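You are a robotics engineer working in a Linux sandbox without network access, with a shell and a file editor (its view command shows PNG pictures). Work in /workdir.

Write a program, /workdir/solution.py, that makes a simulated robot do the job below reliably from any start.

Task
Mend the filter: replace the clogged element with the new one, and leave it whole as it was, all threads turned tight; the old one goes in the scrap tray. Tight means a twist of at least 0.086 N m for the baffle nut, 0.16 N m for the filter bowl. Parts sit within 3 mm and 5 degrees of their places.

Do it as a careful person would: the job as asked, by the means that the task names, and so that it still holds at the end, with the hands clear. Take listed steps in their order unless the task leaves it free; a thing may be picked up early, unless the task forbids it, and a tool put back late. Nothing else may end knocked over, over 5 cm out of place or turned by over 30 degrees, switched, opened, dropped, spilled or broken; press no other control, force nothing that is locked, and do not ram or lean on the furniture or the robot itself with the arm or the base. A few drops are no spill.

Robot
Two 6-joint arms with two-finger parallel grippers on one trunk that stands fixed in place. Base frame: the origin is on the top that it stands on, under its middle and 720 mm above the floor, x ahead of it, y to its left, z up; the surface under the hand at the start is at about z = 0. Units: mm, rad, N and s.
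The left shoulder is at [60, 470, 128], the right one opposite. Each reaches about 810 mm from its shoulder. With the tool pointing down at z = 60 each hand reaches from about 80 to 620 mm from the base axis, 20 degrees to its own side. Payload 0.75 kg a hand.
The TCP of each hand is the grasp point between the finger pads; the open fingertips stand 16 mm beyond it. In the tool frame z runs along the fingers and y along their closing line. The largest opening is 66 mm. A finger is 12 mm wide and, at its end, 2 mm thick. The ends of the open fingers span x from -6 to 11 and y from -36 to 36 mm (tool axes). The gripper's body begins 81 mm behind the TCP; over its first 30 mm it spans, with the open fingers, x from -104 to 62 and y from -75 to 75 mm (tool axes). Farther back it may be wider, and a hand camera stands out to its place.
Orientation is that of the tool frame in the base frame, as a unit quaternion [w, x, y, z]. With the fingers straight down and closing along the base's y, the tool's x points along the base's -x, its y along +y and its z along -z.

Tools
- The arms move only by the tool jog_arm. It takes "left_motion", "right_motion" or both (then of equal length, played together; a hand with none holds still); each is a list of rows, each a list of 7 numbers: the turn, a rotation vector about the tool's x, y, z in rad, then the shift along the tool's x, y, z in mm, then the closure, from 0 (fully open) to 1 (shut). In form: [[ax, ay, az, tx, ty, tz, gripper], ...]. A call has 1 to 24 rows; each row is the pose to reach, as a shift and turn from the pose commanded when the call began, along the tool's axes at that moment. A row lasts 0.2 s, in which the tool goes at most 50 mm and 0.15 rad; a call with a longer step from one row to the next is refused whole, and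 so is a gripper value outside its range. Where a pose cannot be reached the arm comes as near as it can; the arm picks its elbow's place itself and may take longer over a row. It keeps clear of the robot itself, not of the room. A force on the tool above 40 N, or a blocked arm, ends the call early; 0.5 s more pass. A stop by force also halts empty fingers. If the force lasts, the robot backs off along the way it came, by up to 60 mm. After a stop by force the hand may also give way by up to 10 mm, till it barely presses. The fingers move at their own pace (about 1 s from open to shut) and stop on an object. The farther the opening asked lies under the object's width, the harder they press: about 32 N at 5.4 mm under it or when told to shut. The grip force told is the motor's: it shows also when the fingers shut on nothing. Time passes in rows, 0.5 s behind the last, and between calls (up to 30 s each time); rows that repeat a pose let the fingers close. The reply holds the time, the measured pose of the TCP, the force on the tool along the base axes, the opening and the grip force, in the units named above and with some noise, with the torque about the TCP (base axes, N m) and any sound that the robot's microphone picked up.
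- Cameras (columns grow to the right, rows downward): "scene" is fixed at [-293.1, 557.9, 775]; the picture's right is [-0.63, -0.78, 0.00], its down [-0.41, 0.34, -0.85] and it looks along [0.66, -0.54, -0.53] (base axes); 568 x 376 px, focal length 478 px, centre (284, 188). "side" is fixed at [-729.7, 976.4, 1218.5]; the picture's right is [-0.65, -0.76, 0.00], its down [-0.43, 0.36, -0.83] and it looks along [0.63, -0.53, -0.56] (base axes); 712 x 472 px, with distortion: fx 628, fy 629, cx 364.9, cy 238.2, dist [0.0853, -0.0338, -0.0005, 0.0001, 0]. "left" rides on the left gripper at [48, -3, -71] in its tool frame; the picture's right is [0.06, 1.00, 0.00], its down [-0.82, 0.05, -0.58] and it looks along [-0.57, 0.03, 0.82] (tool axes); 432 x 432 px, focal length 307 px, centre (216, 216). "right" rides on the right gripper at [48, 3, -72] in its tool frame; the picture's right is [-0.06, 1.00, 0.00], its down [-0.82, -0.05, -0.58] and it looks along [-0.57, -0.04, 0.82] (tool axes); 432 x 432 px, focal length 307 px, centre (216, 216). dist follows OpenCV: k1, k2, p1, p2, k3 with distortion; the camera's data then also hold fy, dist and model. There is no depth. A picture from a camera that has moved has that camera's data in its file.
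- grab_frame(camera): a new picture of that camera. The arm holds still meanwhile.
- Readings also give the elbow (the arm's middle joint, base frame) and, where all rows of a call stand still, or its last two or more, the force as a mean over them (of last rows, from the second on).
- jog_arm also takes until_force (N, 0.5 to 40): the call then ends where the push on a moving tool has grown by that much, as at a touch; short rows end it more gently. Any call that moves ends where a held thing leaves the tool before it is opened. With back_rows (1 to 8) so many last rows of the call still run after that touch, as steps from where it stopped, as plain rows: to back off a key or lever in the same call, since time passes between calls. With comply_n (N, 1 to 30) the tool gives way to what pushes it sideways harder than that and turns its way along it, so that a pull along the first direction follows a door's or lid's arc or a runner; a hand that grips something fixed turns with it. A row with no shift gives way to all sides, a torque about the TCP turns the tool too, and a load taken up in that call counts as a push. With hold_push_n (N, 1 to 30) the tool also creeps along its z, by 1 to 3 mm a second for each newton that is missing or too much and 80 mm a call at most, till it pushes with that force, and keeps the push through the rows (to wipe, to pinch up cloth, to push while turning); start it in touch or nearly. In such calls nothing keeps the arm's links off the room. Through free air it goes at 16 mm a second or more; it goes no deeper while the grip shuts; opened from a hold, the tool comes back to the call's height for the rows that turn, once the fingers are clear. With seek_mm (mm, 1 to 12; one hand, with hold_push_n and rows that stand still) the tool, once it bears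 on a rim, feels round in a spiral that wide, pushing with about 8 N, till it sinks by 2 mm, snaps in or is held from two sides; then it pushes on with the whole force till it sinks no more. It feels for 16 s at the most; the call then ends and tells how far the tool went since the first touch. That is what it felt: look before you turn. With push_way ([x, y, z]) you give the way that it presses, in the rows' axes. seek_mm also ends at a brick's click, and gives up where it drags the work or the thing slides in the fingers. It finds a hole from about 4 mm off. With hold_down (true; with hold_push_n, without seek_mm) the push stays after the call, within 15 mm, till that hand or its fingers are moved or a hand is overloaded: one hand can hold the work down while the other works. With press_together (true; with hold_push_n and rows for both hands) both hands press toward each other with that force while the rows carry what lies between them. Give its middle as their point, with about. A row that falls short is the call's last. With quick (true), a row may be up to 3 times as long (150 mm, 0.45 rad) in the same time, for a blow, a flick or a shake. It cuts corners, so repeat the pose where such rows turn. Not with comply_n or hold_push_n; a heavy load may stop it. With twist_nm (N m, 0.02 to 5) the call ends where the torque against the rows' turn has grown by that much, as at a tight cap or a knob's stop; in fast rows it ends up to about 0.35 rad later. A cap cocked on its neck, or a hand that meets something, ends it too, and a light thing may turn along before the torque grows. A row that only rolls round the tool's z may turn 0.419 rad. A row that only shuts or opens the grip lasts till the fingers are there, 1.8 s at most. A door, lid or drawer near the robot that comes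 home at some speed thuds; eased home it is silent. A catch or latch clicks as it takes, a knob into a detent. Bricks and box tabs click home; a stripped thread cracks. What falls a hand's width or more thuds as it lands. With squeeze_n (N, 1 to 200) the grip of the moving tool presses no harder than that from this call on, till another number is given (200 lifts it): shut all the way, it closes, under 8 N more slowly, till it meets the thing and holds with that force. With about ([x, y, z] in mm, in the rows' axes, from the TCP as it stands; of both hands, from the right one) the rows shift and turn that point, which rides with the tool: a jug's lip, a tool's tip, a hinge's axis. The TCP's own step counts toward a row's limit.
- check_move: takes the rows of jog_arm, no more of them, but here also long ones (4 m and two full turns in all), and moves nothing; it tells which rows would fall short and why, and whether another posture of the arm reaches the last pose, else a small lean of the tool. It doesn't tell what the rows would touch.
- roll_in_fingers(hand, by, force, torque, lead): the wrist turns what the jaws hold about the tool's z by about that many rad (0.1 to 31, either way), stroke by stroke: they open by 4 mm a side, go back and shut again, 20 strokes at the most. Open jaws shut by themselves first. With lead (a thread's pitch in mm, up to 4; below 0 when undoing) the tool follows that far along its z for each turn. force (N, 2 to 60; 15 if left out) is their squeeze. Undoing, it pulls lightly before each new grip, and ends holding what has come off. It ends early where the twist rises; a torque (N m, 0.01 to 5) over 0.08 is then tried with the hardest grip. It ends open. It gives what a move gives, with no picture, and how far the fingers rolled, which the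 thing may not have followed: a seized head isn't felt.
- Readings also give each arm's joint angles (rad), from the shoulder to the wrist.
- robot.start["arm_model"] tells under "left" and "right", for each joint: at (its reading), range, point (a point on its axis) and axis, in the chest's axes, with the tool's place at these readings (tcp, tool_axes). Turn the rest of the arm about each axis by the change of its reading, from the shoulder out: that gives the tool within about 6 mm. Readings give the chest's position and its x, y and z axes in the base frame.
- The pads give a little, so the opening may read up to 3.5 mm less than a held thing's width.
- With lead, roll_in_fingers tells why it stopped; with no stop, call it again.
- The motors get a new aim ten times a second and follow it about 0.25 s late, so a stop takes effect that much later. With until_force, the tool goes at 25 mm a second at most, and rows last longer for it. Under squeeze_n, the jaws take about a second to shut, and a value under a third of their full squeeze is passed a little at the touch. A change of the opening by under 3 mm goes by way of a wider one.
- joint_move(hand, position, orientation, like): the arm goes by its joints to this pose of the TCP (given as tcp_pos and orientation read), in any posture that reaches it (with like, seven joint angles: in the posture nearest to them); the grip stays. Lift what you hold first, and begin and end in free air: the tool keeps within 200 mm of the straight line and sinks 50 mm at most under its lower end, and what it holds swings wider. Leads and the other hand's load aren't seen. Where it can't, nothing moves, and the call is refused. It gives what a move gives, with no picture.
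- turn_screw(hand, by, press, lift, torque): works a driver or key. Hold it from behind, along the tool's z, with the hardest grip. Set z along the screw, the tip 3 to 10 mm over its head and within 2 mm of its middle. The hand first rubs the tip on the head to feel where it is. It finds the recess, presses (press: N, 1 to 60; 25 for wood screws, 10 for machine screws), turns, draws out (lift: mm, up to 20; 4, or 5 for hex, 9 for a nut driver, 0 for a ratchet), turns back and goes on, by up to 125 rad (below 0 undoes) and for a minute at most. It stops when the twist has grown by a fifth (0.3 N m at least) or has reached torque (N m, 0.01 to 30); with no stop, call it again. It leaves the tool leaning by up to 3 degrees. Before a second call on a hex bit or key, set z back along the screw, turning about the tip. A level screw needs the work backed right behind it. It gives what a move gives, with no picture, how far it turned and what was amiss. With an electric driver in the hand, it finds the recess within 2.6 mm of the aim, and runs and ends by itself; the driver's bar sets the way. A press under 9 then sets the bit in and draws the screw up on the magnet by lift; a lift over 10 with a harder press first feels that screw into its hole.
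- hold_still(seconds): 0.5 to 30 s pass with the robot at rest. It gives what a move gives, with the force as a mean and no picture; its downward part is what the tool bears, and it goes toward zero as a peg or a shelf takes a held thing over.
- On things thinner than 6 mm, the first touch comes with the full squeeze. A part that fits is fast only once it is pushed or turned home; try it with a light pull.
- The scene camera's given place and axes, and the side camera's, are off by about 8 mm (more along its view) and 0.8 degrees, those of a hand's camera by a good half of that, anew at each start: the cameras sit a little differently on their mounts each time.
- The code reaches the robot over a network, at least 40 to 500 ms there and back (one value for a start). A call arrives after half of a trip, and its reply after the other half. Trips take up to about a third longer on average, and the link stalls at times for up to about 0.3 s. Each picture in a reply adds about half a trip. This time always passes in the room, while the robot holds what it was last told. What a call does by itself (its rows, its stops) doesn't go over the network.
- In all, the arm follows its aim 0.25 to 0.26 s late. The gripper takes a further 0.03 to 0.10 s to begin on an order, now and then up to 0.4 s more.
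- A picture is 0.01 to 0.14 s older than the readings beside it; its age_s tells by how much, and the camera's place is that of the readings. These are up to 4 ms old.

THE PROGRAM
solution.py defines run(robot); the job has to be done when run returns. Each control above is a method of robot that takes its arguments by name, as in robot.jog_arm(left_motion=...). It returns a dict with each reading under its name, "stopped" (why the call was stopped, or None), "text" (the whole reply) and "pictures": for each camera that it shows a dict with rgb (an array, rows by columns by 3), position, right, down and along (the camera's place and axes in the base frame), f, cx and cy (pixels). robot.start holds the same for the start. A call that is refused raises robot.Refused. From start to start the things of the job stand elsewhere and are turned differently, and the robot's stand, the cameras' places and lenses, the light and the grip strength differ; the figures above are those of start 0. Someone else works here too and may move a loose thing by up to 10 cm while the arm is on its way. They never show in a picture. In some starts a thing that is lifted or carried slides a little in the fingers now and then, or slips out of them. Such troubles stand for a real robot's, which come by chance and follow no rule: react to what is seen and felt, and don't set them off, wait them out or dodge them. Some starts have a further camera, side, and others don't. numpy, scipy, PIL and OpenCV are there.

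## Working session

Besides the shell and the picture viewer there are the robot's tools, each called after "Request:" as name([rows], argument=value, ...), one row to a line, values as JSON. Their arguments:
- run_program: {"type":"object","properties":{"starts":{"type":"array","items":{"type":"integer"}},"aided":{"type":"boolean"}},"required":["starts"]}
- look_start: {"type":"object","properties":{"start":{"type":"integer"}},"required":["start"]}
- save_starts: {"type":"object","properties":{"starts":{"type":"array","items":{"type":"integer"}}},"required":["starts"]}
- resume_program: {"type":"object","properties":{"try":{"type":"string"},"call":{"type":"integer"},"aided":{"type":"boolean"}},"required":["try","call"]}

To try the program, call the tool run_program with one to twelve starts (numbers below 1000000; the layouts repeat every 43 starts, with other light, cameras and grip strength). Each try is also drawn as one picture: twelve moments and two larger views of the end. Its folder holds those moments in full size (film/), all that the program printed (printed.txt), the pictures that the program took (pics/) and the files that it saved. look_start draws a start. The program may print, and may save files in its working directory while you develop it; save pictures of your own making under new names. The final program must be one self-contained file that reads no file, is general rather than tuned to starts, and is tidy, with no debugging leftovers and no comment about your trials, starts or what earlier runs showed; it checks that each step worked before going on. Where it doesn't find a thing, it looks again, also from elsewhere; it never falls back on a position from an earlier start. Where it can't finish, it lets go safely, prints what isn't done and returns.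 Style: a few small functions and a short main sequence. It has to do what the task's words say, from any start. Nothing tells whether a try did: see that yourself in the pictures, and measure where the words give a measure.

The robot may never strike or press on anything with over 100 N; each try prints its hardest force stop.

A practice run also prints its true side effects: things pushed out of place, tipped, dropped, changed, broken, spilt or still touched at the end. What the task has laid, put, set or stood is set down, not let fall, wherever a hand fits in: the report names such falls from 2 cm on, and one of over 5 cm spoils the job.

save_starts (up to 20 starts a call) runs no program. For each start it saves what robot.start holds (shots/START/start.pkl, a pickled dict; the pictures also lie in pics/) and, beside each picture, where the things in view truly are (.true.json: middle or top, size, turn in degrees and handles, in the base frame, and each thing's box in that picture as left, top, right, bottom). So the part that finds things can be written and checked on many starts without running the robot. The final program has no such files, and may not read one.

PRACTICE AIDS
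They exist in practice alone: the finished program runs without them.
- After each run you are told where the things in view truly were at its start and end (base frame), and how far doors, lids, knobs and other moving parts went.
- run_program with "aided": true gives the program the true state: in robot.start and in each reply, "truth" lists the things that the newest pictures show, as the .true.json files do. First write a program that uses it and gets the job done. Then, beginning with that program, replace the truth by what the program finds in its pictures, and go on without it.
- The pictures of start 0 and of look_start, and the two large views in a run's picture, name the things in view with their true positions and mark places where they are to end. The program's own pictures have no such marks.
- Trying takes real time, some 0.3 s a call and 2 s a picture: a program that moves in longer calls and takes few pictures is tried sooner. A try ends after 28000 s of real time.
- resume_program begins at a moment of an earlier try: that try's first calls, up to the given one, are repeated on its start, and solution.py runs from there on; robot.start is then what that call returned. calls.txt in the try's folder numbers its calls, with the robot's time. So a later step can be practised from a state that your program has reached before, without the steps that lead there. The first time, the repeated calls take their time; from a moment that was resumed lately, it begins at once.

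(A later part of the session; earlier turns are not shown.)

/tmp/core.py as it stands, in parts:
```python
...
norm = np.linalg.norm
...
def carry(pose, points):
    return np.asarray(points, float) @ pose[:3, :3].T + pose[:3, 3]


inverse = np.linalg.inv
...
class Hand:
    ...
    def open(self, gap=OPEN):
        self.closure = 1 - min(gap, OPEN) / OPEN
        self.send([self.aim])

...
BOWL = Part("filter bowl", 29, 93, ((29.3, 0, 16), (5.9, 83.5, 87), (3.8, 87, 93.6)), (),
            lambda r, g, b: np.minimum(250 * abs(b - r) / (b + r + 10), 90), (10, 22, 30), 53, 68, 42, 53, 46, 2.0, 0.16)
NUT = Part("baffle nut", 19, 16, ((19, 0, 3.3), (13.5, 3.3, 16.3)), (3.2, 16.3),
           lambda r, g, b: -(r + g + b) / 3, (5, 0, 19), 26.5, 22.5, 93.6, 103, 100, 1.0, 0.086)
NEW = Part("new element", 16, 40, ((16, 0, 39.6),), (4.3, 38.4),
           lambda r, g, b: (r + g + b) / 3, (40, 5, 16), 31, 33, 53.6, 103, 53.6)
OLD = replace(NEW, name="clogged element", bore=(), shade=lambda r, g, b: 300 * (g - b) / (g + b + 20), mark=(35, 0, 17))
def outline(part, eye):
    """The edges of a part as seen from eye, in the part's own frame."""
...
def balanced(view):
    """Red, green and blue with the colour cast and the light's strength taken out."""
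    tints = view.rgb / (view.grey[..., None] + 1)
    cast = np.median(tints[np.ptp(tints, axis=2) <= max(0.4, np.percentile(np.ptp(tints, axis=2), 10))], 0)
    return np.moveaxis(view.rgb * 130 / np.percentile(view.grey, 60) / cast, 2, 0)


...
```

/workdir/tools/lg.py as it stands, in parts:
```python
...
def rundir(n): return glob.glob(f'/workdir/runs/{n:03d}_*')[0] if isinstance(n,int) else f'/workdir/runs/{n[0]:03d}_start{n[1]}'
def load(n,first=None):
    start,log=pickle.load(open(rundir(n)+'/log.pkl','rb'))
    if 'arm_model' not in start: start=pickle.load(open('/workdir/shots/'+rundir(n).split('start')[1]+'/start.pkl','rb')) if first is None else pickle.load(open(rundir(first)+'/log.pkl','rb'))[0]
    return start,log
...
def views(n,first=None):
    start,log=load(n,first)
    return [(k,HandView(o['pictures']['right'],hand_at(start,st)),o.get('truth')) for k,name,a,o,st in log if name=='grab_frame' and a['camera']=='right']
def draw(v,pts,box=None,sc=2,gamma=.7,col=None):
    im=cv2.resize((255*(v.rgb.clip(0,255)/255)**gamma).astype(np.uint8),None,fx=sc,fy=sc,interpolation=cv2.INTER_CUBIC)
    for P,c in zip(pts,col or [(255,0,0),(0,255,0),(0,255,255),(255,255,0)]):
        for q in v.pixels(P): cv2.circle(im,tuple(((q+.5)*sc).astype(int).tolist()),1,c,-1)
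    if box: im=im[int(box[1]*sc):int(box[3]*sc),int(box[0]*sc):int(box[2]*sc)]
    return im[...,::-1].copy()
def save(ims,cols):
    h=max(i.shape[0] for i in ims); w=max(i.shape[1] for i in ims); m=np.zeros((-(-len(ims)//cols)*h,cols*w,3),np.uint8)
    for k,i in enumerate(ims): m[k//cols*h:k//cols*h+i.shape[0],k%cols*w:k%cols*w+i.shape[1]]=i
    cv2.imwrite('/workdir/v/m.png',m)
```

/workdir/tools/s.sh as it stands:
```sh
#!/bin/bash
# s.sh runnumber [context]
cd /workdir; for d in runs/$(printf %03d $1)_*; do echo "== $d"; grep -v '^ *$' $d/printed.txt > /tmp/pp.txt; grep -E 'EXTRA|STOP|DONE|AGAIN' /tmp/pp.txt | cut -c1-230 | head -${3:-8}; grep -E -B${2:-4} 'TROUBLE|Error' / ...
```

Request:
run_program(starts=[2,3,5,4,6,8,9,11,13,14], aided=true)

```text
start 2: the program ran to its end; ended at 754 s after 405 calls; force stops 0; side effects: af bowl is still touched; picture: runs/018_start2/film.png
truly, at the start (base frame, mm): element middle [297.0, 61.0, 20.0], turned -74.0 degrees; baffle nut middle [283.0, -70.0, 102.0], turned -90.0 degrees; filter bowl middle [283.0, -70.0, 89.0], turned -90.0 degrees; clogged element middle [283.0, -70.0, 74.0], turned -90.0 degrees; scrap tray top [274.0, -204.0, 4.0], turned -2.0 degrees; finished rotor middle [318.0, 490.0, 95.0], turned -90.0 degrees; steel hub middle [458.0, 571.0, 28.0], turned -90.0 degrees; moulded carrier middle [428.0, 320.0, 24.0], turned -90.0 degrees; leaflet middle [631.0, 530.0, 133.0], turned -90.0 degrees; scrap tray middle [274.0, -204.0, 10.0], turned -2.0 degrees; aluminium sleeve middle [283.0, 320.0, 21.0], turned -90.0 degrees; yellow tray middle [308.0, 680.0, 10.0], turned -90.0 degrees; leaflet middle [532.0, 14.0, 133.0], turned -78.0 degrees
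truly, at the end (base frame, mm): element middle [284.0, -70.0, 74.0], turned -53.0 degrees; baffle nut middle [283.0, -70.0, 102.0], turned 17.0 degrees; filter bowl middle [284.0, -71.0, 104.0], turned 168.0 degrees; clogged element middle [280.0, -200.0, 24.0], turned -100.0 degrees; scrap tray top [274.0, -204.0, 4.0], turned -2.0 degrees; scrap tray middle [274.0, -204.0, 10.0], turned -2.0 degrees; finished rotor middle [318.0, 490.0, 95.0], turned -90.0 degrees; leaflet middle [532.0, 14.0, 133.0], turned -78.0 degrees; steel hub middle [458.0, 571.0, 28.0], turned -90.0 degrees; moulded carrier middle [428.0, 320.0, 24.0], turned -90.0 degrees; leaflet middle [631.0, 530.0, 133.0], turned -90.0 degrees; aluminium sleeve middle [283.0, 320.0, 21.0], turned -90.0 degrees; yellow tray middle [308.0, 680.0, 10.0], turned -90.0 degrees

start 3: the program ran to its end; ended at 933 s after 496 calls; force stops 0; side effects: none; picture: runs/018_start3/film.png
truly, at the start (base frame, mm): element middle [198.0, 29.0, 20.0], turned -146.0 degrees; baffle nut middle [283.0, -70.0, 102.0], turned -90.0 degrees; filter bowl middle [283.0, -70.0, 89.0], turned -90.0 degrees; clogged element middle [283.0, -70.0, 74.0], turned -90.0 degrees; scrap tray top [280.0, -283.0, 4.0], turned -160.0 degrees; finished rotor middle [318.0, 490.0, 95.0], turned -90.0 degrees; scrap tray middle [280.0, -283.0, 10.0], turned -160.0 degrees; aluminium sleeve middle [283.0, 320.0, 21.0], turned -90.0 degrees; steel hub middle [458.0, 571.0, 28.0], turned -90.0 degrees; moulded carrier middle [428.0, 320.0, 24.0], turned -90.0 degrees; yellow tray middle [308.0, 680.0, 10.0], turned -90.0 degrees; leaflet middle [536.0, -24.0, 133.0], turned -101.0 degrees; leaflet middle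 [631.0, 530.0, 133.0], turned -90.0 degrees
truly, at the end (base frame, mm): element middle [284.0, -70.0, 74.0], turned -160.0 degrees; baffle nut middle [283.0, -70.0, 102.0], turned 23.0 degrees; filter bowl middle [283.0, -70.0, 89.0], turned 168.0 degrees; clogged element middle [284.0, -279.0, 24.0], turned -111.0 degrees; scrap tray top [281.0, -283.0, 4.0], turned -160.0 degrees; finished rotor middle [318.0, 490.0, 95.0], turned -90.0 degrees; scrap tray middle [281.0, -283.0, 10.0], turned -160.0 degrees; aluminium sleeve middle [283.0, 320.0, 21.0], turned -90.0 degrees; leaflet middle [612.0, -27.0, 133.0], turned -93.0 degrees; steel hub middle [458.0, 571.0, 28.0], turned -90.0 degrees; moulded carrier middle [428.0, 320.0, 24.0], turned -90.0 degrees; yellow tray middle [308.0, 680.0, 10.0], turned -90.0 degrees; leaflet middle [631.0, 530.0, 133.0], turned -90.0 degrees

start 5: the program ran to its end; ended at 782 s after 463 calls; force stops 0; side effects: none; picture: runs/018_start5/film.png
truly, at the start (base frame, mm): element middle [320.0, -147.0, 20.0], turned -79.0 degrees; baffle nut middle [233.0, -20.0, 102.0], turned -90.0 degrees; filter bowl middle [233.0, -20.0, 89.0], turned -90.0 degrees; clogged element middle [233.0, -20.0, 74.0], turned -90.0 degrees; scrap tray top [158.0, -169.0, 4.0], turned -169.0 degrees; finished rotor middle [268.0, 540.0, 95.0], turned -90.0 degrees; aluminium sleeve middle [233.0, 370.0, 21.0], turned -90.0 degrees; moulded carrier middle [378.0, 370.0, 24.0], turned -90.0 degrees; steel hub middle [408.0, 621.0, 28.0], turned -90.0 degrees; leaflet middle [582.0, 580.0, 133.0], turned -90.0 degrees; yellow tray middle [258.0, 730.0, 10.0], turned -90.0 degrees
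truly, at the end (base frame, mm): element middle [233.0, -19.0, 74.0], turned -61.0 degrees; baffle nut middle [233.0, -20.0, 102.0], turned -12.0 degrees; filter bowl middle [233.0, -20.0, 89.0], turned 171.0 degrees; clogged element middle [165.0, -168.0, 24.0], turned -90.0 degrees; scrap tray top [158.0, -169.0, 4.0], turned -169.0 degrees; finished rotor middle [268.0, 540.0, 95.0], turned -90.0 degrees; scrap tray middle [158.0, -169.0, 10.0], turned -169.0 degrees; aluminium sleeve middle [233.0, 370.0, 21.0], turned -90.0 degrees; leaflet middle [526.0, -142.0, 133.0], turned -93.0 degrees; moulded carrier middle [378.0, 370.0, 24.0], turned -90.0 degrees; steel hub middle [408.0, 621.0, 28.0], turned -90.0 degrees; leaflet middle [582.0, 580.0, 133.0], turned -90.0 degrees; yellow tray middle [258.0, 730.0, 10.0], turned -90.0 degrees

start 4: the program ran to its end; ended at 810 s after 466 calls; force stops 0; side effects: none; picture: runs/018_start4/film.png
truly, at the start (base frame, mm): element middle [153.0, -99.0, 20.0], turned 122.0 degrees; baffle nut middle [233.0, -20.0, 102.0], turned -90.0 degrees; filter bowl middle [233.0, -20.0, 89.0], turned -90.0 degrees; clogged element middle [233.0, -20.0, 74.0], turned -90.0 degrees; scrap tray top [278.0, -290.0, 4.0], turned -90.0 degrees; finished rotor middle [268.0, 540.0, 95.0], turned -90.0 degrees; aluminium sleeve middle [233.0, 370.0, 21.0], turned -90.0 degrees; moulded carrier middle [378.0, 370.0, 24.0], turned -90.0 degrees; steel hub middle [408.0, 621.0, 28.0], turned -90.0 degrees; scrap tray middle [278.0, -290.0, 10.0], turned -90.0 degrees; leaflet middle [582.0, 580.0, 133.0], turned -90.0 degrees; yellow tray middle [258.0, 730.0, 10.0], turned -90.0 degrees
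truly, at the end (base frame, mm): element middle [233.0, -20.0, 74.0], turned 116.0 degrees; baffle nut middle [233.0, -20.0, 102.0], turned 6.0 degrees; filter bowl middle [233.0, -20.0, 89.0], turned 159.0 degrees; clogged element middle [282.0, -286.0, 24.0], turned -121.0 degrees; scrap tray top [278.0, -290.0, 4.0], turned -90.0 degrees; finished rotor middle [268.0, 540.0, 95.0], turned -90.0 degrees; leaflet middle [509.0, -137.0, 133.0], turned -97.0 degrees; aluminium sleeve middle [233.0, 370.0, 21.0], turned -90.0 degrees; moulded carrier middle [378.0, 370.0, 24.0], turned -90.0 degrees; scrap tray middle [278.0, -290.0, 10.0], turned -90.0 degrees; steel hub middle [408.0, 621.0, 28.0], turned -90.0 degrees; leaflet middle [582.0, 580.0, 133.0], turned -90.0 degrees; yellow tray middle [258.0, 730.0, 10.0], turned -90.0 degrees

start 6: the program ran to its end; ended at 832 s after 478 calls; force stops 0; side effects: none; picture: runs/018_start6/film.png
truly, at the start (base frame, mm): element middle [161.0, -214.0, 20.0], turned -16.0 degrees; baffle nut middle [233.0, -20.0, 102.0], turned -90.0 degrees; filter bowl middle [233.0, -20.0, 89.0], turned -90.0 degrees; clogged element middle [233.0, -20.0, 74.0], turned -90.0 degrees; scrap tray top [278.0, -290.0, 4.0], turned -90.0 degrees; finished rotor middle [268.0, 540.0, 95.0], turned -90.0 degrees; aluminium sleeve middle [233.0, 370.0, 21.0], turned -90.0 degrees; moulded carrier middle [378.0, 370.0, 24.0], turned -90.0 degrees; steel hub middle [408.0, 621.0, 28.0], turned -90.0 degrees; scrap tray middle [278.0, -290.0, 10.0], turned -90.0 degrees; leaflet middle [582.0, 580.0, 133.0], turned -90.0 degrees; yellow tray middle [258.0, 730.0, 10.0], turned -90.0 degrees; leaflet middle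 [529.0, -170.0, 133.0], turned -94.0 degrees
truly, at the end (base frame, mm): element middle [233.0, -20.0, 74.0], turned -40.0 degrees; baffle nut middle [233.0, -20.0, 102.0], turned 14.0 degrees; filter bowl middle [233.0, -20.0, 89.0], turned 169.0 degrees; clogged element middle [284.0, -289.0, 24.0], turned -133.0 degrees; scrap tray top [278.0, -290.0, 4.0], turned -90.0 degrees; finished rotor middle [268.0, 540.0, 95.0], turned -90.0 degrees; aluminium sleeve middle [233.0, 370.0, 21.0], turned -90.0 degrees; moulded carrier middle [378.0, 370.0, 24.0], turned -90.0 degrees; scrap tray middle [278.0, -290.0, 10.0], turned -90.0 degrees; leaflet middle [529.0, -170.0, 133.0], turned -94.0 degrees; steel hub middle [408.0, 621.0, 28.0], turned -90.0 degrees; leaflet middle [582.0, 580.0, 133.0], turned -90.0 degrees; yellow tray middle [258.0, 730.0, 10.0], turned -90.0 degrees

start 8: the program ran to its end; ended at 945 s after 477 calls; force stops 0; side effects: none; picture: runs/018_start8/film.png
truly, at the start (base frame, mm): element middle [243.0, -160.0, 20.0], turned -125.0 degrees; baffle nut middle [283.0, -20.0, 102.0], turned -90.0 degrees; filter bowl middle [283.0, -20.0, 89.0], turned -90.0 degrees; clogged element middle [283.0, -20.0, 74.0], turned -90.0 degrees; scrap tray top [328.0, -290.0, 4.0], turned -90.0 degrees; finished rotor middle [318.0, 540.0, 95.0], turned -90.0 degrees; aluminium sleeve middle [283.0, 370.0, 21.0], turned -90.0 degrees; moulded carrier middle [428.0, 370.0, 24.0], turned -90.0 degrees; scrap tray middle [328.0, -290.0, 10.0], turned -90.0 degrees; steel hub middle [458.0, 621.0, 28.0], turned -90.0 degrees; yellow tray middle [308.0, 730.0, 10.0], turned -90.0 degrees; leaflet middle [631.0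, 580.0, 133.0], turned -90.0 degrees
truly, at the end (base frame, mm): element middle [283.0, -20.0, 74.0], turned -121.0 degrees; baffle nut middle [283.0, -20.0, 102.0], turned 20.0 degrees; filter bowl middle [283.0, -20.0, 89.0], turned 169.0 degrees; clogged element middle [335.0, -288.0, 24.0], turned -102.0 degrees; scrap tray top [329.0, -290.0, 4.0], turned -90.0 degrees; finished rotor middle [318.0, 540.0, 95.0], turned -90.0 degrees; aluminium sleeve middle [283.0, 370.0, 21.0], turned -90.0 degrees; leaflet middle [576.0, -121.0, 133.0], turned -106.0 degrees; scrap tray middle [329.0, -290.0, 10.0], turned -90.0 degrees; moulded carrier middle [428.0, 370.0, 24.0], turned -90.0 degrees; steel hub middle [458.0, 621.0, 28.0], turned -90.0 degrees; yellow tray middle [308.0, 730.0, 10.0], turned -90.0 degrees; leaflet middle [631.0, 580.0, 133.0], turned -90.0 degrees

start 9: the program ran to its end; ended at 818 s after 482 calls; force stops 0; side effects: none; picture: runs/018_start9/film.png
truly, at the start (base frame, mm): element middle [356.0, -187.0, 20.0], turned -143.0 degrees; baffle nut middle [283.0, -70.0, 102.0], turned -90.0 degrees; filter bowl middle [283.0, -70.0, 89.0], turned -90.0 degrees; clogged element middle [283.0, -70.0, 74.0], turned -90.0 degrees; scrap tray top [185.0, -234.0, 4.0], turned -159.0 degrees; finished rotor middle [318.0, 490.0, 95.0], turned -90.0 degrees; steel hub middle [458.0, 571.0, 28.0], turned -90.0 degrees; moulded carrier middle [428.0, 320.0, 24.0], turned -90.0 degrees; leaflet middle [631.0, 530.0, 133.0], turned -90.0 degrees; aluminium sleeve middle [283.0, 320.0, 21.0], turned -90.0 degrees; scrap tray middle [185.0, -234.0, 10.0], turned -159.0 degrees; yellow tray middle [308.0, 680.0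, 10.0], turned -90.0 degrees; leaflet middle [623.0, -52.0, 133.0], turned -93.0 degrees
truly, at the end (base frame, mm): element middle [283.0, -70.0, 74.0], turned -138.0 degrees; baffle nut middle [283.0, -70.0, 102.0], turned -4.0 degrees; filter bowl middle [283.0, -70.0, 89.0], turned 165.0 degrees; clogged element middle [189.0, -227.0, 24.0], turned -90.0 degrees; scrap tray top [185.0, -234.0, 4.0], turned -159.0 degrees; finished rotor middle [318.0, 490.0, 95.0], turned -90.0 degrees; scrap tray middle [185.0, -234.0, 10.0], turned -159.0 degrees; steel hub middle [458.0, 571.0, 28.0], turned -90.0 degrees; moulded carrier middle [428.0, 320.0, 24.0], turned -90.0 degrees; leaflet middle [631.0, 530.0, 133.0], turned -90.0 degrees; aluminium sleeve middle [283.0, 320.0, 21.0], turned -90.0 degrees; leaflet middle [623.0, -52.0, 133.0], turned -93.0 degrees; yellow tray middle [308.0, 680.0, 10.0], turned -90.0 degrees

start 11: the program ran to its end; ended at 895 s after 461 calls; force stops 0; side effects: none; picture: runs/018_start11/film.png
truly, at the start (base frame, mm): element middle [376.0, -181.0, 20.0], turned -51.0 degrees; baffle nut middle [283.0, -70.0, 102.0], turned -90.0 degrees; filter bowl middle [283.0, -70.0, 89.0], turned -90.0 degrees; clogged element middle [283.0, -70.0, 74.0], turned -90.0 degrees; scrap tray top [328.0, -340.0, 4.0], turned -90.0 degrees; finished rotor middle [318.0, 490.0, 95.0], turned -90.0 degrees; aluminium sleeve middle [283.0, 320.0, 21.0], turned -90.0 degrees; steel hub middle [458.0, 571.0, 28.0], turned -90.0 degrees; moulded carrier middle [428.0, 320.0, 24.0], turned -90.0 degrees; scrap tray middle [328.0, -340.0, 10.0], turned -90.0 degrees; yellow tray middle [308.0, 680.0, 10.0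], turned -90.0 degrees; leaflet middle [631.0, 530.0, 133.0], turned -90.0 degrees
truly, at the end (base frame, mm): element middle [284.0, -70.0, 74.0], turned -68.0 degrees; baffle nut middle [283.0, -70.0, 102.0], turned -5.0 degrees; filter bowl middle [283.0, -70.0, 89.0], turned 167.0 degrees; clogged element middle [333.0, -340.0, 24.0], turned -127.0 degrees; scrap tray top [328.0, -340.0, 4.0], turned -90.0 degrees; finished rotor middle [318.0, 490.0, 95.0], turned -90.0 degrees; leaflet middle [545.0, -3.0, 133.0], turned -84.0 degrees; aluminium sleeve middle [283.0, 320.0, 21.0], turned -90.0 degrees; scrap tray middle [328.0, -340.0, 10.0], turned -90.0 degrees; steel hub middle [458.0, 571.0, 28.0], turned -90.0 degrees; moulded carrier middle [428.0, 320.0, 24.0], turned -90.0 degrees; yellow tray middle [308.0, 680.0, 10.0], turned -90.0 degrees; leaflet middle [631.0, 530.0, 133.0], turned -90.0 degrees

start 13: the program ran to its end; ended at 797 s after 415 calls; force stops 0; side effects: af bowl is still touched; picture: runs/018_start13/film.png
truly, at the start (base frame, mm): element middle [208.0, 43.0, 20.0], turned -105.0 degrees; baffle nut middle [283.0, -70.0, 102.0], turned -90.0 degrees; filter bowl middle [283.0, -70.0, 89.0], turned -90.0 degrees; clogged element middle [283.0, -70.0, 74.0], turned -90.0 degrees; scrap tray top [328.0, -340.0, 4.0], turned -90.0 degrees; finished rotor middle [318.0, 490.0, 95.0], turned -90.0 degrees; steel hub middle [458.0, 571.0, 28.0], turned -90.0 degrees; scrap tray middle [328.0, -340.0, 10.0], turned -90.0 degrees; moulded carrier middle [428.0, 320.0, 24.0], turned -90.0 degrees; leaflet middle [632.0, 530.0, 133.0], turned -90.0 degrees; aluminium sleeve middle [283.0, 320.0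, 21.0], turned -90.0 degrees; yellow tray middle [308.0, 680.0, 10.0], turned -90.0 degrees; leaflet middle [555.0, -106.0, 133.0], turned -86.0 degrees
truly, at the end (base frame, mm): element middle [284.0, -70.0, 74.0], turned -118.0 degrees; baffle nut middle [283.0, -70.0, 102.0], turned 23.0 degrees; filter bowl middle [283.0, -70.0, 102.0], turned 168.0 degrees; clogged element middle [332.0, -338.0, 24.0], turned -124.0 degrees; scrap tray top [328.0, -340.0, 4.0], turned -90.0 degrees; finished rotor middle [318.0, 490.0, 95.0], turned -90.0 degrees; leaflet middle [555.0, -106.0, 133.0], turned -86.0 degrees; steel hub middle [458.0, 571.0, 28.0], turned -90.0 degrees; scrap tray middle [328.0, -340.0, 10.0], turned -90.0 degrees; moulded carrier middle [428.0, 320.0, 24.0], turned -90.0 degrees; leaflet middle [632.0, 530.0, 133.0], turned -90.0 degrees; aluminium sleeve middle [283.0, 320.0, 21.0], turned -90.0 degrees; yellow tray middle [308.0, 680.0, 10.0], turned -90.0 degrees

start 14: the program ran to its end; ended at 840 s after 489 calls; force stops 0; side effects: none; picture: runs/018_start14/film.png
truly, at the start (base frame, mm): element middle [163.0, -70.0, 20.0], turned 126.0 degrees; baffle nut middle [283.0, -70.0, 102.0], turned -90.0 degrees; filter bowl middle [283.0, -70.0, 89.0], turned -90.0 degrees; clogged element middle [283.0, -70.0, 74.0], turned -90.0 degrees; scrap tray top [377.0, -204.0, 4.0], turned 145.0 degrees; finished rotor middle [318.0, 490.0, 95.0], turned -90.0 degrees; aluminium sleeve middle [283.0, 320.0, 21.0], turned -90.0 degrees; steel hub middle [458.0, 571.0, 28.0], turned -90.0 degrees; scrap tray middle [377.0, -204.0, 10.0], turned 145.0 degrees; moulded carrier middle [428.0, 320.0, 24.0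], turned -90.0 degrees; yellow tray middle [308.0, 680.0, 10.0], turned -90.0 degrees; leaflet middle [597.0, -184.0, 133.0], turned -86.0 degrees; leaflet middle [632.0, 530.0, 133.0], turned -90.0 degrees
truly, at the end (base frame, mm): element middle [283.0, -69.0, 74.0], turned 108.0 degrees; baffle nut middle [283.0, -70.0, 102.0], turned 20.0 degrees; filter bowl middle [283.0, -70.0, 89.0], turned 168.0 degrees; clogged element middle [382.0, -199.0, 24.0], turned -111.0 degrees; scrap tray top [377.0, -204.0, 4.0], turned 145.0 degrees; finished rotor middle [318.0, 490.0, 95.0], turned -90.0 degrees; scrap tray middle [377.0, -204.0, 10.0], turned 145.0 degrees; aluminium sleeve middle [283.0, 320.0, 21.0], turned -90.0 degrees; leaflet middle [597.0, -184.0, 133.0], turned -86.0 degrees; steel hub middle [458.0, 571.0, 28.0], turned -90.0 degrees; moulded carrier middle [428.0, 320.0, 24.0], turned -90.0 degrees; yellow tray middle [308.0, 680.0, 10.0], turned -90.0 degrees; leaflet middle [632.0, 530.0, 133.0], turned -90.0 degrees
```

```bash
cd /workdir && tools/s.sh 18 16; cat > tools/moves.py <<'E'
import sys; sys.path.insert(0,'/workdir/tools')
from lg import *
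for d in sorted(glob.glob(f'/workdir/runs/{int(sys.argv[1]):03d}_*')):
    start,log=pickle.load(open(d+'/log.pkl','rb')); last={}; pg=66
    for k,name,a,o,st in log:
        for t in o.get('truth') or []:
            if 'centre' not in t or t['centre'][1]>300: continue
            c=np.array(t['centre']); n=t['name']
            tcp=o.get('right_tcp_pos') or tcp
            if n in last and norm(c-last[n])>2.5 and (n in('leaflet','scrap tray') or (norm((last[n]-ptcp))>60 and norm(c-tcp)>60)): print(d[-11:],k,n,last[n],'->',c,'tilt',t['tilt'],'tcp',ptcp,tcp)
            last[n]=c
        ptcp=tcp
E
python3 tools/moves.py 18
```

```text
== runs/018_start11
DONE
== runs/018_start13
      fit 389 baffle nut 0.79 [290.7 -75.7  93.4] [-0.42  0.6 ]
      TRUE baffle nut [283.0, -70.0, 102.0] yaw 23.0 tilt 0 [94.0, 110.0]
STATE 389
      fit 393 filter bowl 0.94 [ 166.19 -178.91    0.21] [-0.62 -0.8 ]
found filter bowl [ 166.19 -178.91    0.21]
wrist -0.0 0 0
      fit 398 filter bowl 0.85 [ 165.81 -179.22    0.76] [-0.39 -0.89]
[400] picked [-0.5  0.2 67.4] tilt [-0.   0.1] roll -0.003 gap 52.5 F [-1.2 -1.6  5.2] T [ 0.23 -0.01  0.  ] lead [-1. 13.  1.  6.  3.  1.]  771.9
      fit 402 filter bowl 0.71 [ 165.84 -179.31   -0.05] [-0.71 -0.63]
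guess [ 0.07  0.   67.39]
first [ 0.14 -0.69 68.21] [0.79 0.46]
      fit 408 filter bowl 0.7 [292.13 -76.29 124.6 ] [0.94 1.17]
      TRUE filter bowl [285.0, -70.0, 170.0] yaw 168.0 tilt 0 [124.0, 217.0]
[408] held filter bowl [-0.91 -0.01 67.29] [ 2.18 -0.01] 52.5
      fit 413 filter bowl 0.59 [291.62 -74.61  55.32] [-0.98 -0.71]
      TRUE filter bowl [283.0, -70.0, 102.0] yaw 168.0 tilt 2 [55.0, 150.0]
TROUBLE the filter bowl is not in the hand
== runs/018_start14
DONE
== runs/018_start2
      fit 378 baffle nut 0.78 [287.92 -71.53  93.04] [-0.35  0.11]
      TRUE baffle nut [283.0, -70.0, 102.0] yaw 17.0 tilt 0 [94.0, 110.0]
STATE 378
      fit 382 filter bowl 0.91 [ 127.42 -224.3     0.3 ] [-0.6  -0.92]
found filter bowl [ 127.42 -224.3     0.3 ]
wrist -0.0 0 0
      fit 387 filter bowl 0.79 [ 126.6  -224.56    0.18] [-0.27 -1.11]
[389] picked [ 0.1  0.  68.5] tilt [-0.2  0.1] roll 0.001 gap 52.4 F [ 1.3  4.7 15.8] T [-0.68 -0.01 -0.02] lead [ 2. 16.  6.  2. -3.  5.]  728.1
      fit 391 filter bowl 0.66 [ 126.91 -225.04   -0.5 ] [-0.36 -0.53]
guess [ 0.07  0.   68.5 ]
first [ 0.57 -0.51 69.18] [0.5  0.34]
      fit 397 filter bowl 0.65 [287.89 -71.71 125.52] [1.29 0.85]
      TRUE filter bowl [284.0, -69.0, 172.0] yaw 168.0 tilt 0 [125.0, 218.0]
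[397] held filter bowl [-0.85 -0.31 67.95] [2.16 0.22] 52.4
      fit 403 filter bowl 0.59 [289.84 -71.58  56.97] [-1.21 -0.65]
      TRUE filter bowl [284.0, -71.0, 104.0] yaw 168.0 tilt 2 [56.0, 152.0]
TROUBLE the filter bowl is not in the hand
== runs/018_start3
DONE
== runs/018_start4
DONE
== runs/018_start5
DONE
== runs/018_start6
DONE
== runs/018_start8
DONE
== runs/018_start9
DONE
/018_start3 278 baffle nut [ 416. -392.    8.] -> [ 358. -414.    8.] tilt 0 tcp [417.2, -394.8, 160.3] [414.8, -394.3, 48.7]
/018_start3 279 baffle nut [ 358. -414.    8.] -> [ 326. -427.    8.] tilt 0 tcp [414.8, -394.3, 48.7] [414.7, -394.3, 47.6]
/018_start3 286 leaflet [536. -24. 133.] -> [554. -20. 133.] tilt 0 tcp [466.7, -49.8, 154.4] [465.5, -42.5, 86.9]
/018_start3 295 leaflet [555. -20. 133.] -> [573. -32. 133.] tilt 0 tcp [427.9, 18.9, 150.3] [528.9, -52.9, 156.8]
/018_start3 296 leaflet [573. -32. 133.] -> [610. -27. 133.] tilt 0 tcp [528.9, -52.9, 156.8] [530.2, -54.8, 94.2]
/018_start6 224 element [ 161. -214.   20.] -> [ 173. -153.   20.] tilt 0 tcp [151.0, -214.9, 159.9] [155.2, -216.2, 79.2]
/018_start6 225 element [ 173. -153.   20.] -> [ 178. -124.   20.] tilt 0 tcp [155.2, -216.2, 79.2] [156.1, -214.7, 79.0]
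/018_start8 281 baffle nut [ 302. -446.    8.] -> [ 300. -504.    8.] tilt 0 tcp [303.1, -445.2, 162.1] [305.1, -445.3, 51.3]
/018_start8 282 baffle nut [ 300. -504.    8.] -> [ 300. -514.    8.] tilt 0 tcp [305.1, -445.3, 51.3] [304.4, -445.5, 49.1]
```

```bash
cd /workdir && grep -E 'fit 2[789]. |found|fit 30' runs/018_start3/printed.txt | tail -32 | cut -c1-80; grep -A30 'fit 280' runs/018_start3/printed.txt | grep -E 'fit [0-9]{1,2} ' | awk '$5>0.5' ; cat > tools/refit.py <<'E'
import sys; sys.path.insert(0,'/workdir/tools')
from lg import *
P={p.name:p for p in (BOWL,NUT,NEW,OLD)}
def fits(n):
    V={k:v for k,v,t in views(n)}
    return [(k,V[k],P[name],pose,spread) for k,name,pose,spread in pickle.load(open(rundir(n)+'/fits.pkl','rb'))]
def show(v,part,pose,**k):
    return draw(v,[carry(pose,outline(part,(inverse(pose)@v.pose)[:3,3])[:,:3])],**k)
def shade(v,part,sc=1):
    s=part.shade(*balanced(v)); s=(255*(s-s.min())/np.ptp(s)).astype(np.uint8); return cv2.resize(np.dstack([s]*3),None,fx=sc,fy=sc)
E
cat > /tmp/a.py <<'E'
import sys; sys.path.insert(0,'tools')
from refit import *
ims=[]
for st,ks in ((13,(408,413)),(2,(403,))):
    for k,v,part,pose,spread in fits((18,st)):
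        if k in ks: ims+=[show(v,part,pose,sc=1.2),shade(v,part,1.2)]
save(ims[::2]+ims[1::2],3)
E
python3 /tmp/a.py
```

```text
found new element [200.06  30.44   1.71]
found scrap tray [ 289.18 -276.7     0.  ]
found new element [200.12  30.52   1.46]
      fit 271 new element 0.88 [286.9  -67.1   55.33] [-0.02  0.12]
      fit 275 baffle nut 1.0 [ 422.95 -388.12    0.09] [-0.12  0.02]
found baffle nut [ 422.95 -388.12    0.09]
      fit 280 baffle nut 0.11 [ 427.68 -384.88    1.24] [-0.   -0.05]
      fit 284 baffle nut 0.31 [ 358.06 -309.8     1.37] [0.06 0.03]
      fit 284 baffle nut 0.24 [ 514.71 -394.19    0.73] [0.01 0.01]
      fit 284 baffle nut 0.26 [ 352.81 -293.28   -1.06] [ 0.03 -0.01]
      fit 284 baffle nut 0.13 [ 441.21 -535.97    0.21] [ 0.   -0.01]
      fit 284 baffle nut 0.0 [ 422.95 -388.12    0.  ] [0. 0.]
      fit 30 baffle nut 0.52 [302.17 -48.01   1.6 ] [-0.01 -0.03]
      fit 30 baffle nut 0.36 [ 273.37 -111.65    2.2 ] [-0.01 -0.01]
      fit 30 baffle nut 0.46 [336.93 -20.16   0.71] [ 0.02 -0.03]
      fit 30 baffle nut 0.43 [249.   -14.7   -0.09] [-0.02  0.06]
      fit 30 baffle nut 0.09 [ 286.53 -170.57    0.03] [0.   0.02]
      fit 288 baffle nut 0.18 [553.91 -54.57  -0.23] [-0.02 -0.  ]
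      fit 288 baffle nut 0.25 [499.44   7.47  -1.26] [ 0.03 -0.02]
      fit 288 baffle nut 0.09 [594.97 -56.16   0.25] [-0.01 -0.02]
      fit 288 baffle nut 0.4 [558.42  68.93  -0.4 ] [ 0.07 -0.04]
      fit 293 baffle nut 0.25 [517.42  18.25   0.85] [ 0.07 -0.01]
      fit 293 baffle nut 0.19 [506.89 133.31  -1.8 ] [ 0.04 -0.05]
      fit 298 baffle nut 0.11 [626.06 -89.31  -0.33] [-0.  0.]
      fit 298 baffle nut 0.3 [571.94 -16.01   0.12] [-0.08  0.08]
      fit 298 baffle nut 0.09 [735.37 -68.43   0.66] [0.01 0.  ]
      fit 298 baffle nut 0.08 [746.6  -70.49  -0.07] [-0.01 -0.  ]
      fit 298 baffle nut 0.4 [621.51  50.47   3.55] [-0.   -0.02]
      fit 302 baffle nut 1.0 [ 333.24 -424.56    0.13] [-0.03  0.03]
      fit 305 baffle nut 0.99 [ 333.36 -424.11    0.51] [-0.13  0.01]
found baffle nut [ 333.36 -424.11    0.51]
found filter bowl [ 157.14 -164.69    0.88]
      fit 27 baffle nut 0.53 [210.85  31.61   2.21] [ 0.   -0.01]
      fit 30 baffle nut 0.52 [302.17 -48.01   1.6 ] [-0.01 -0.03]
      fit 33 baffle nut 0.56 [506.45  68.09  -1.17] [ 0.02 -0.01]
      fit 39 baffle nut 0.52 [473.86 -10.06  -0.22] [-0.02  0.  ]
      fit 39 baffle nut 0.61 [559.63  61.6    0.14] [0.01 0.02]
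```

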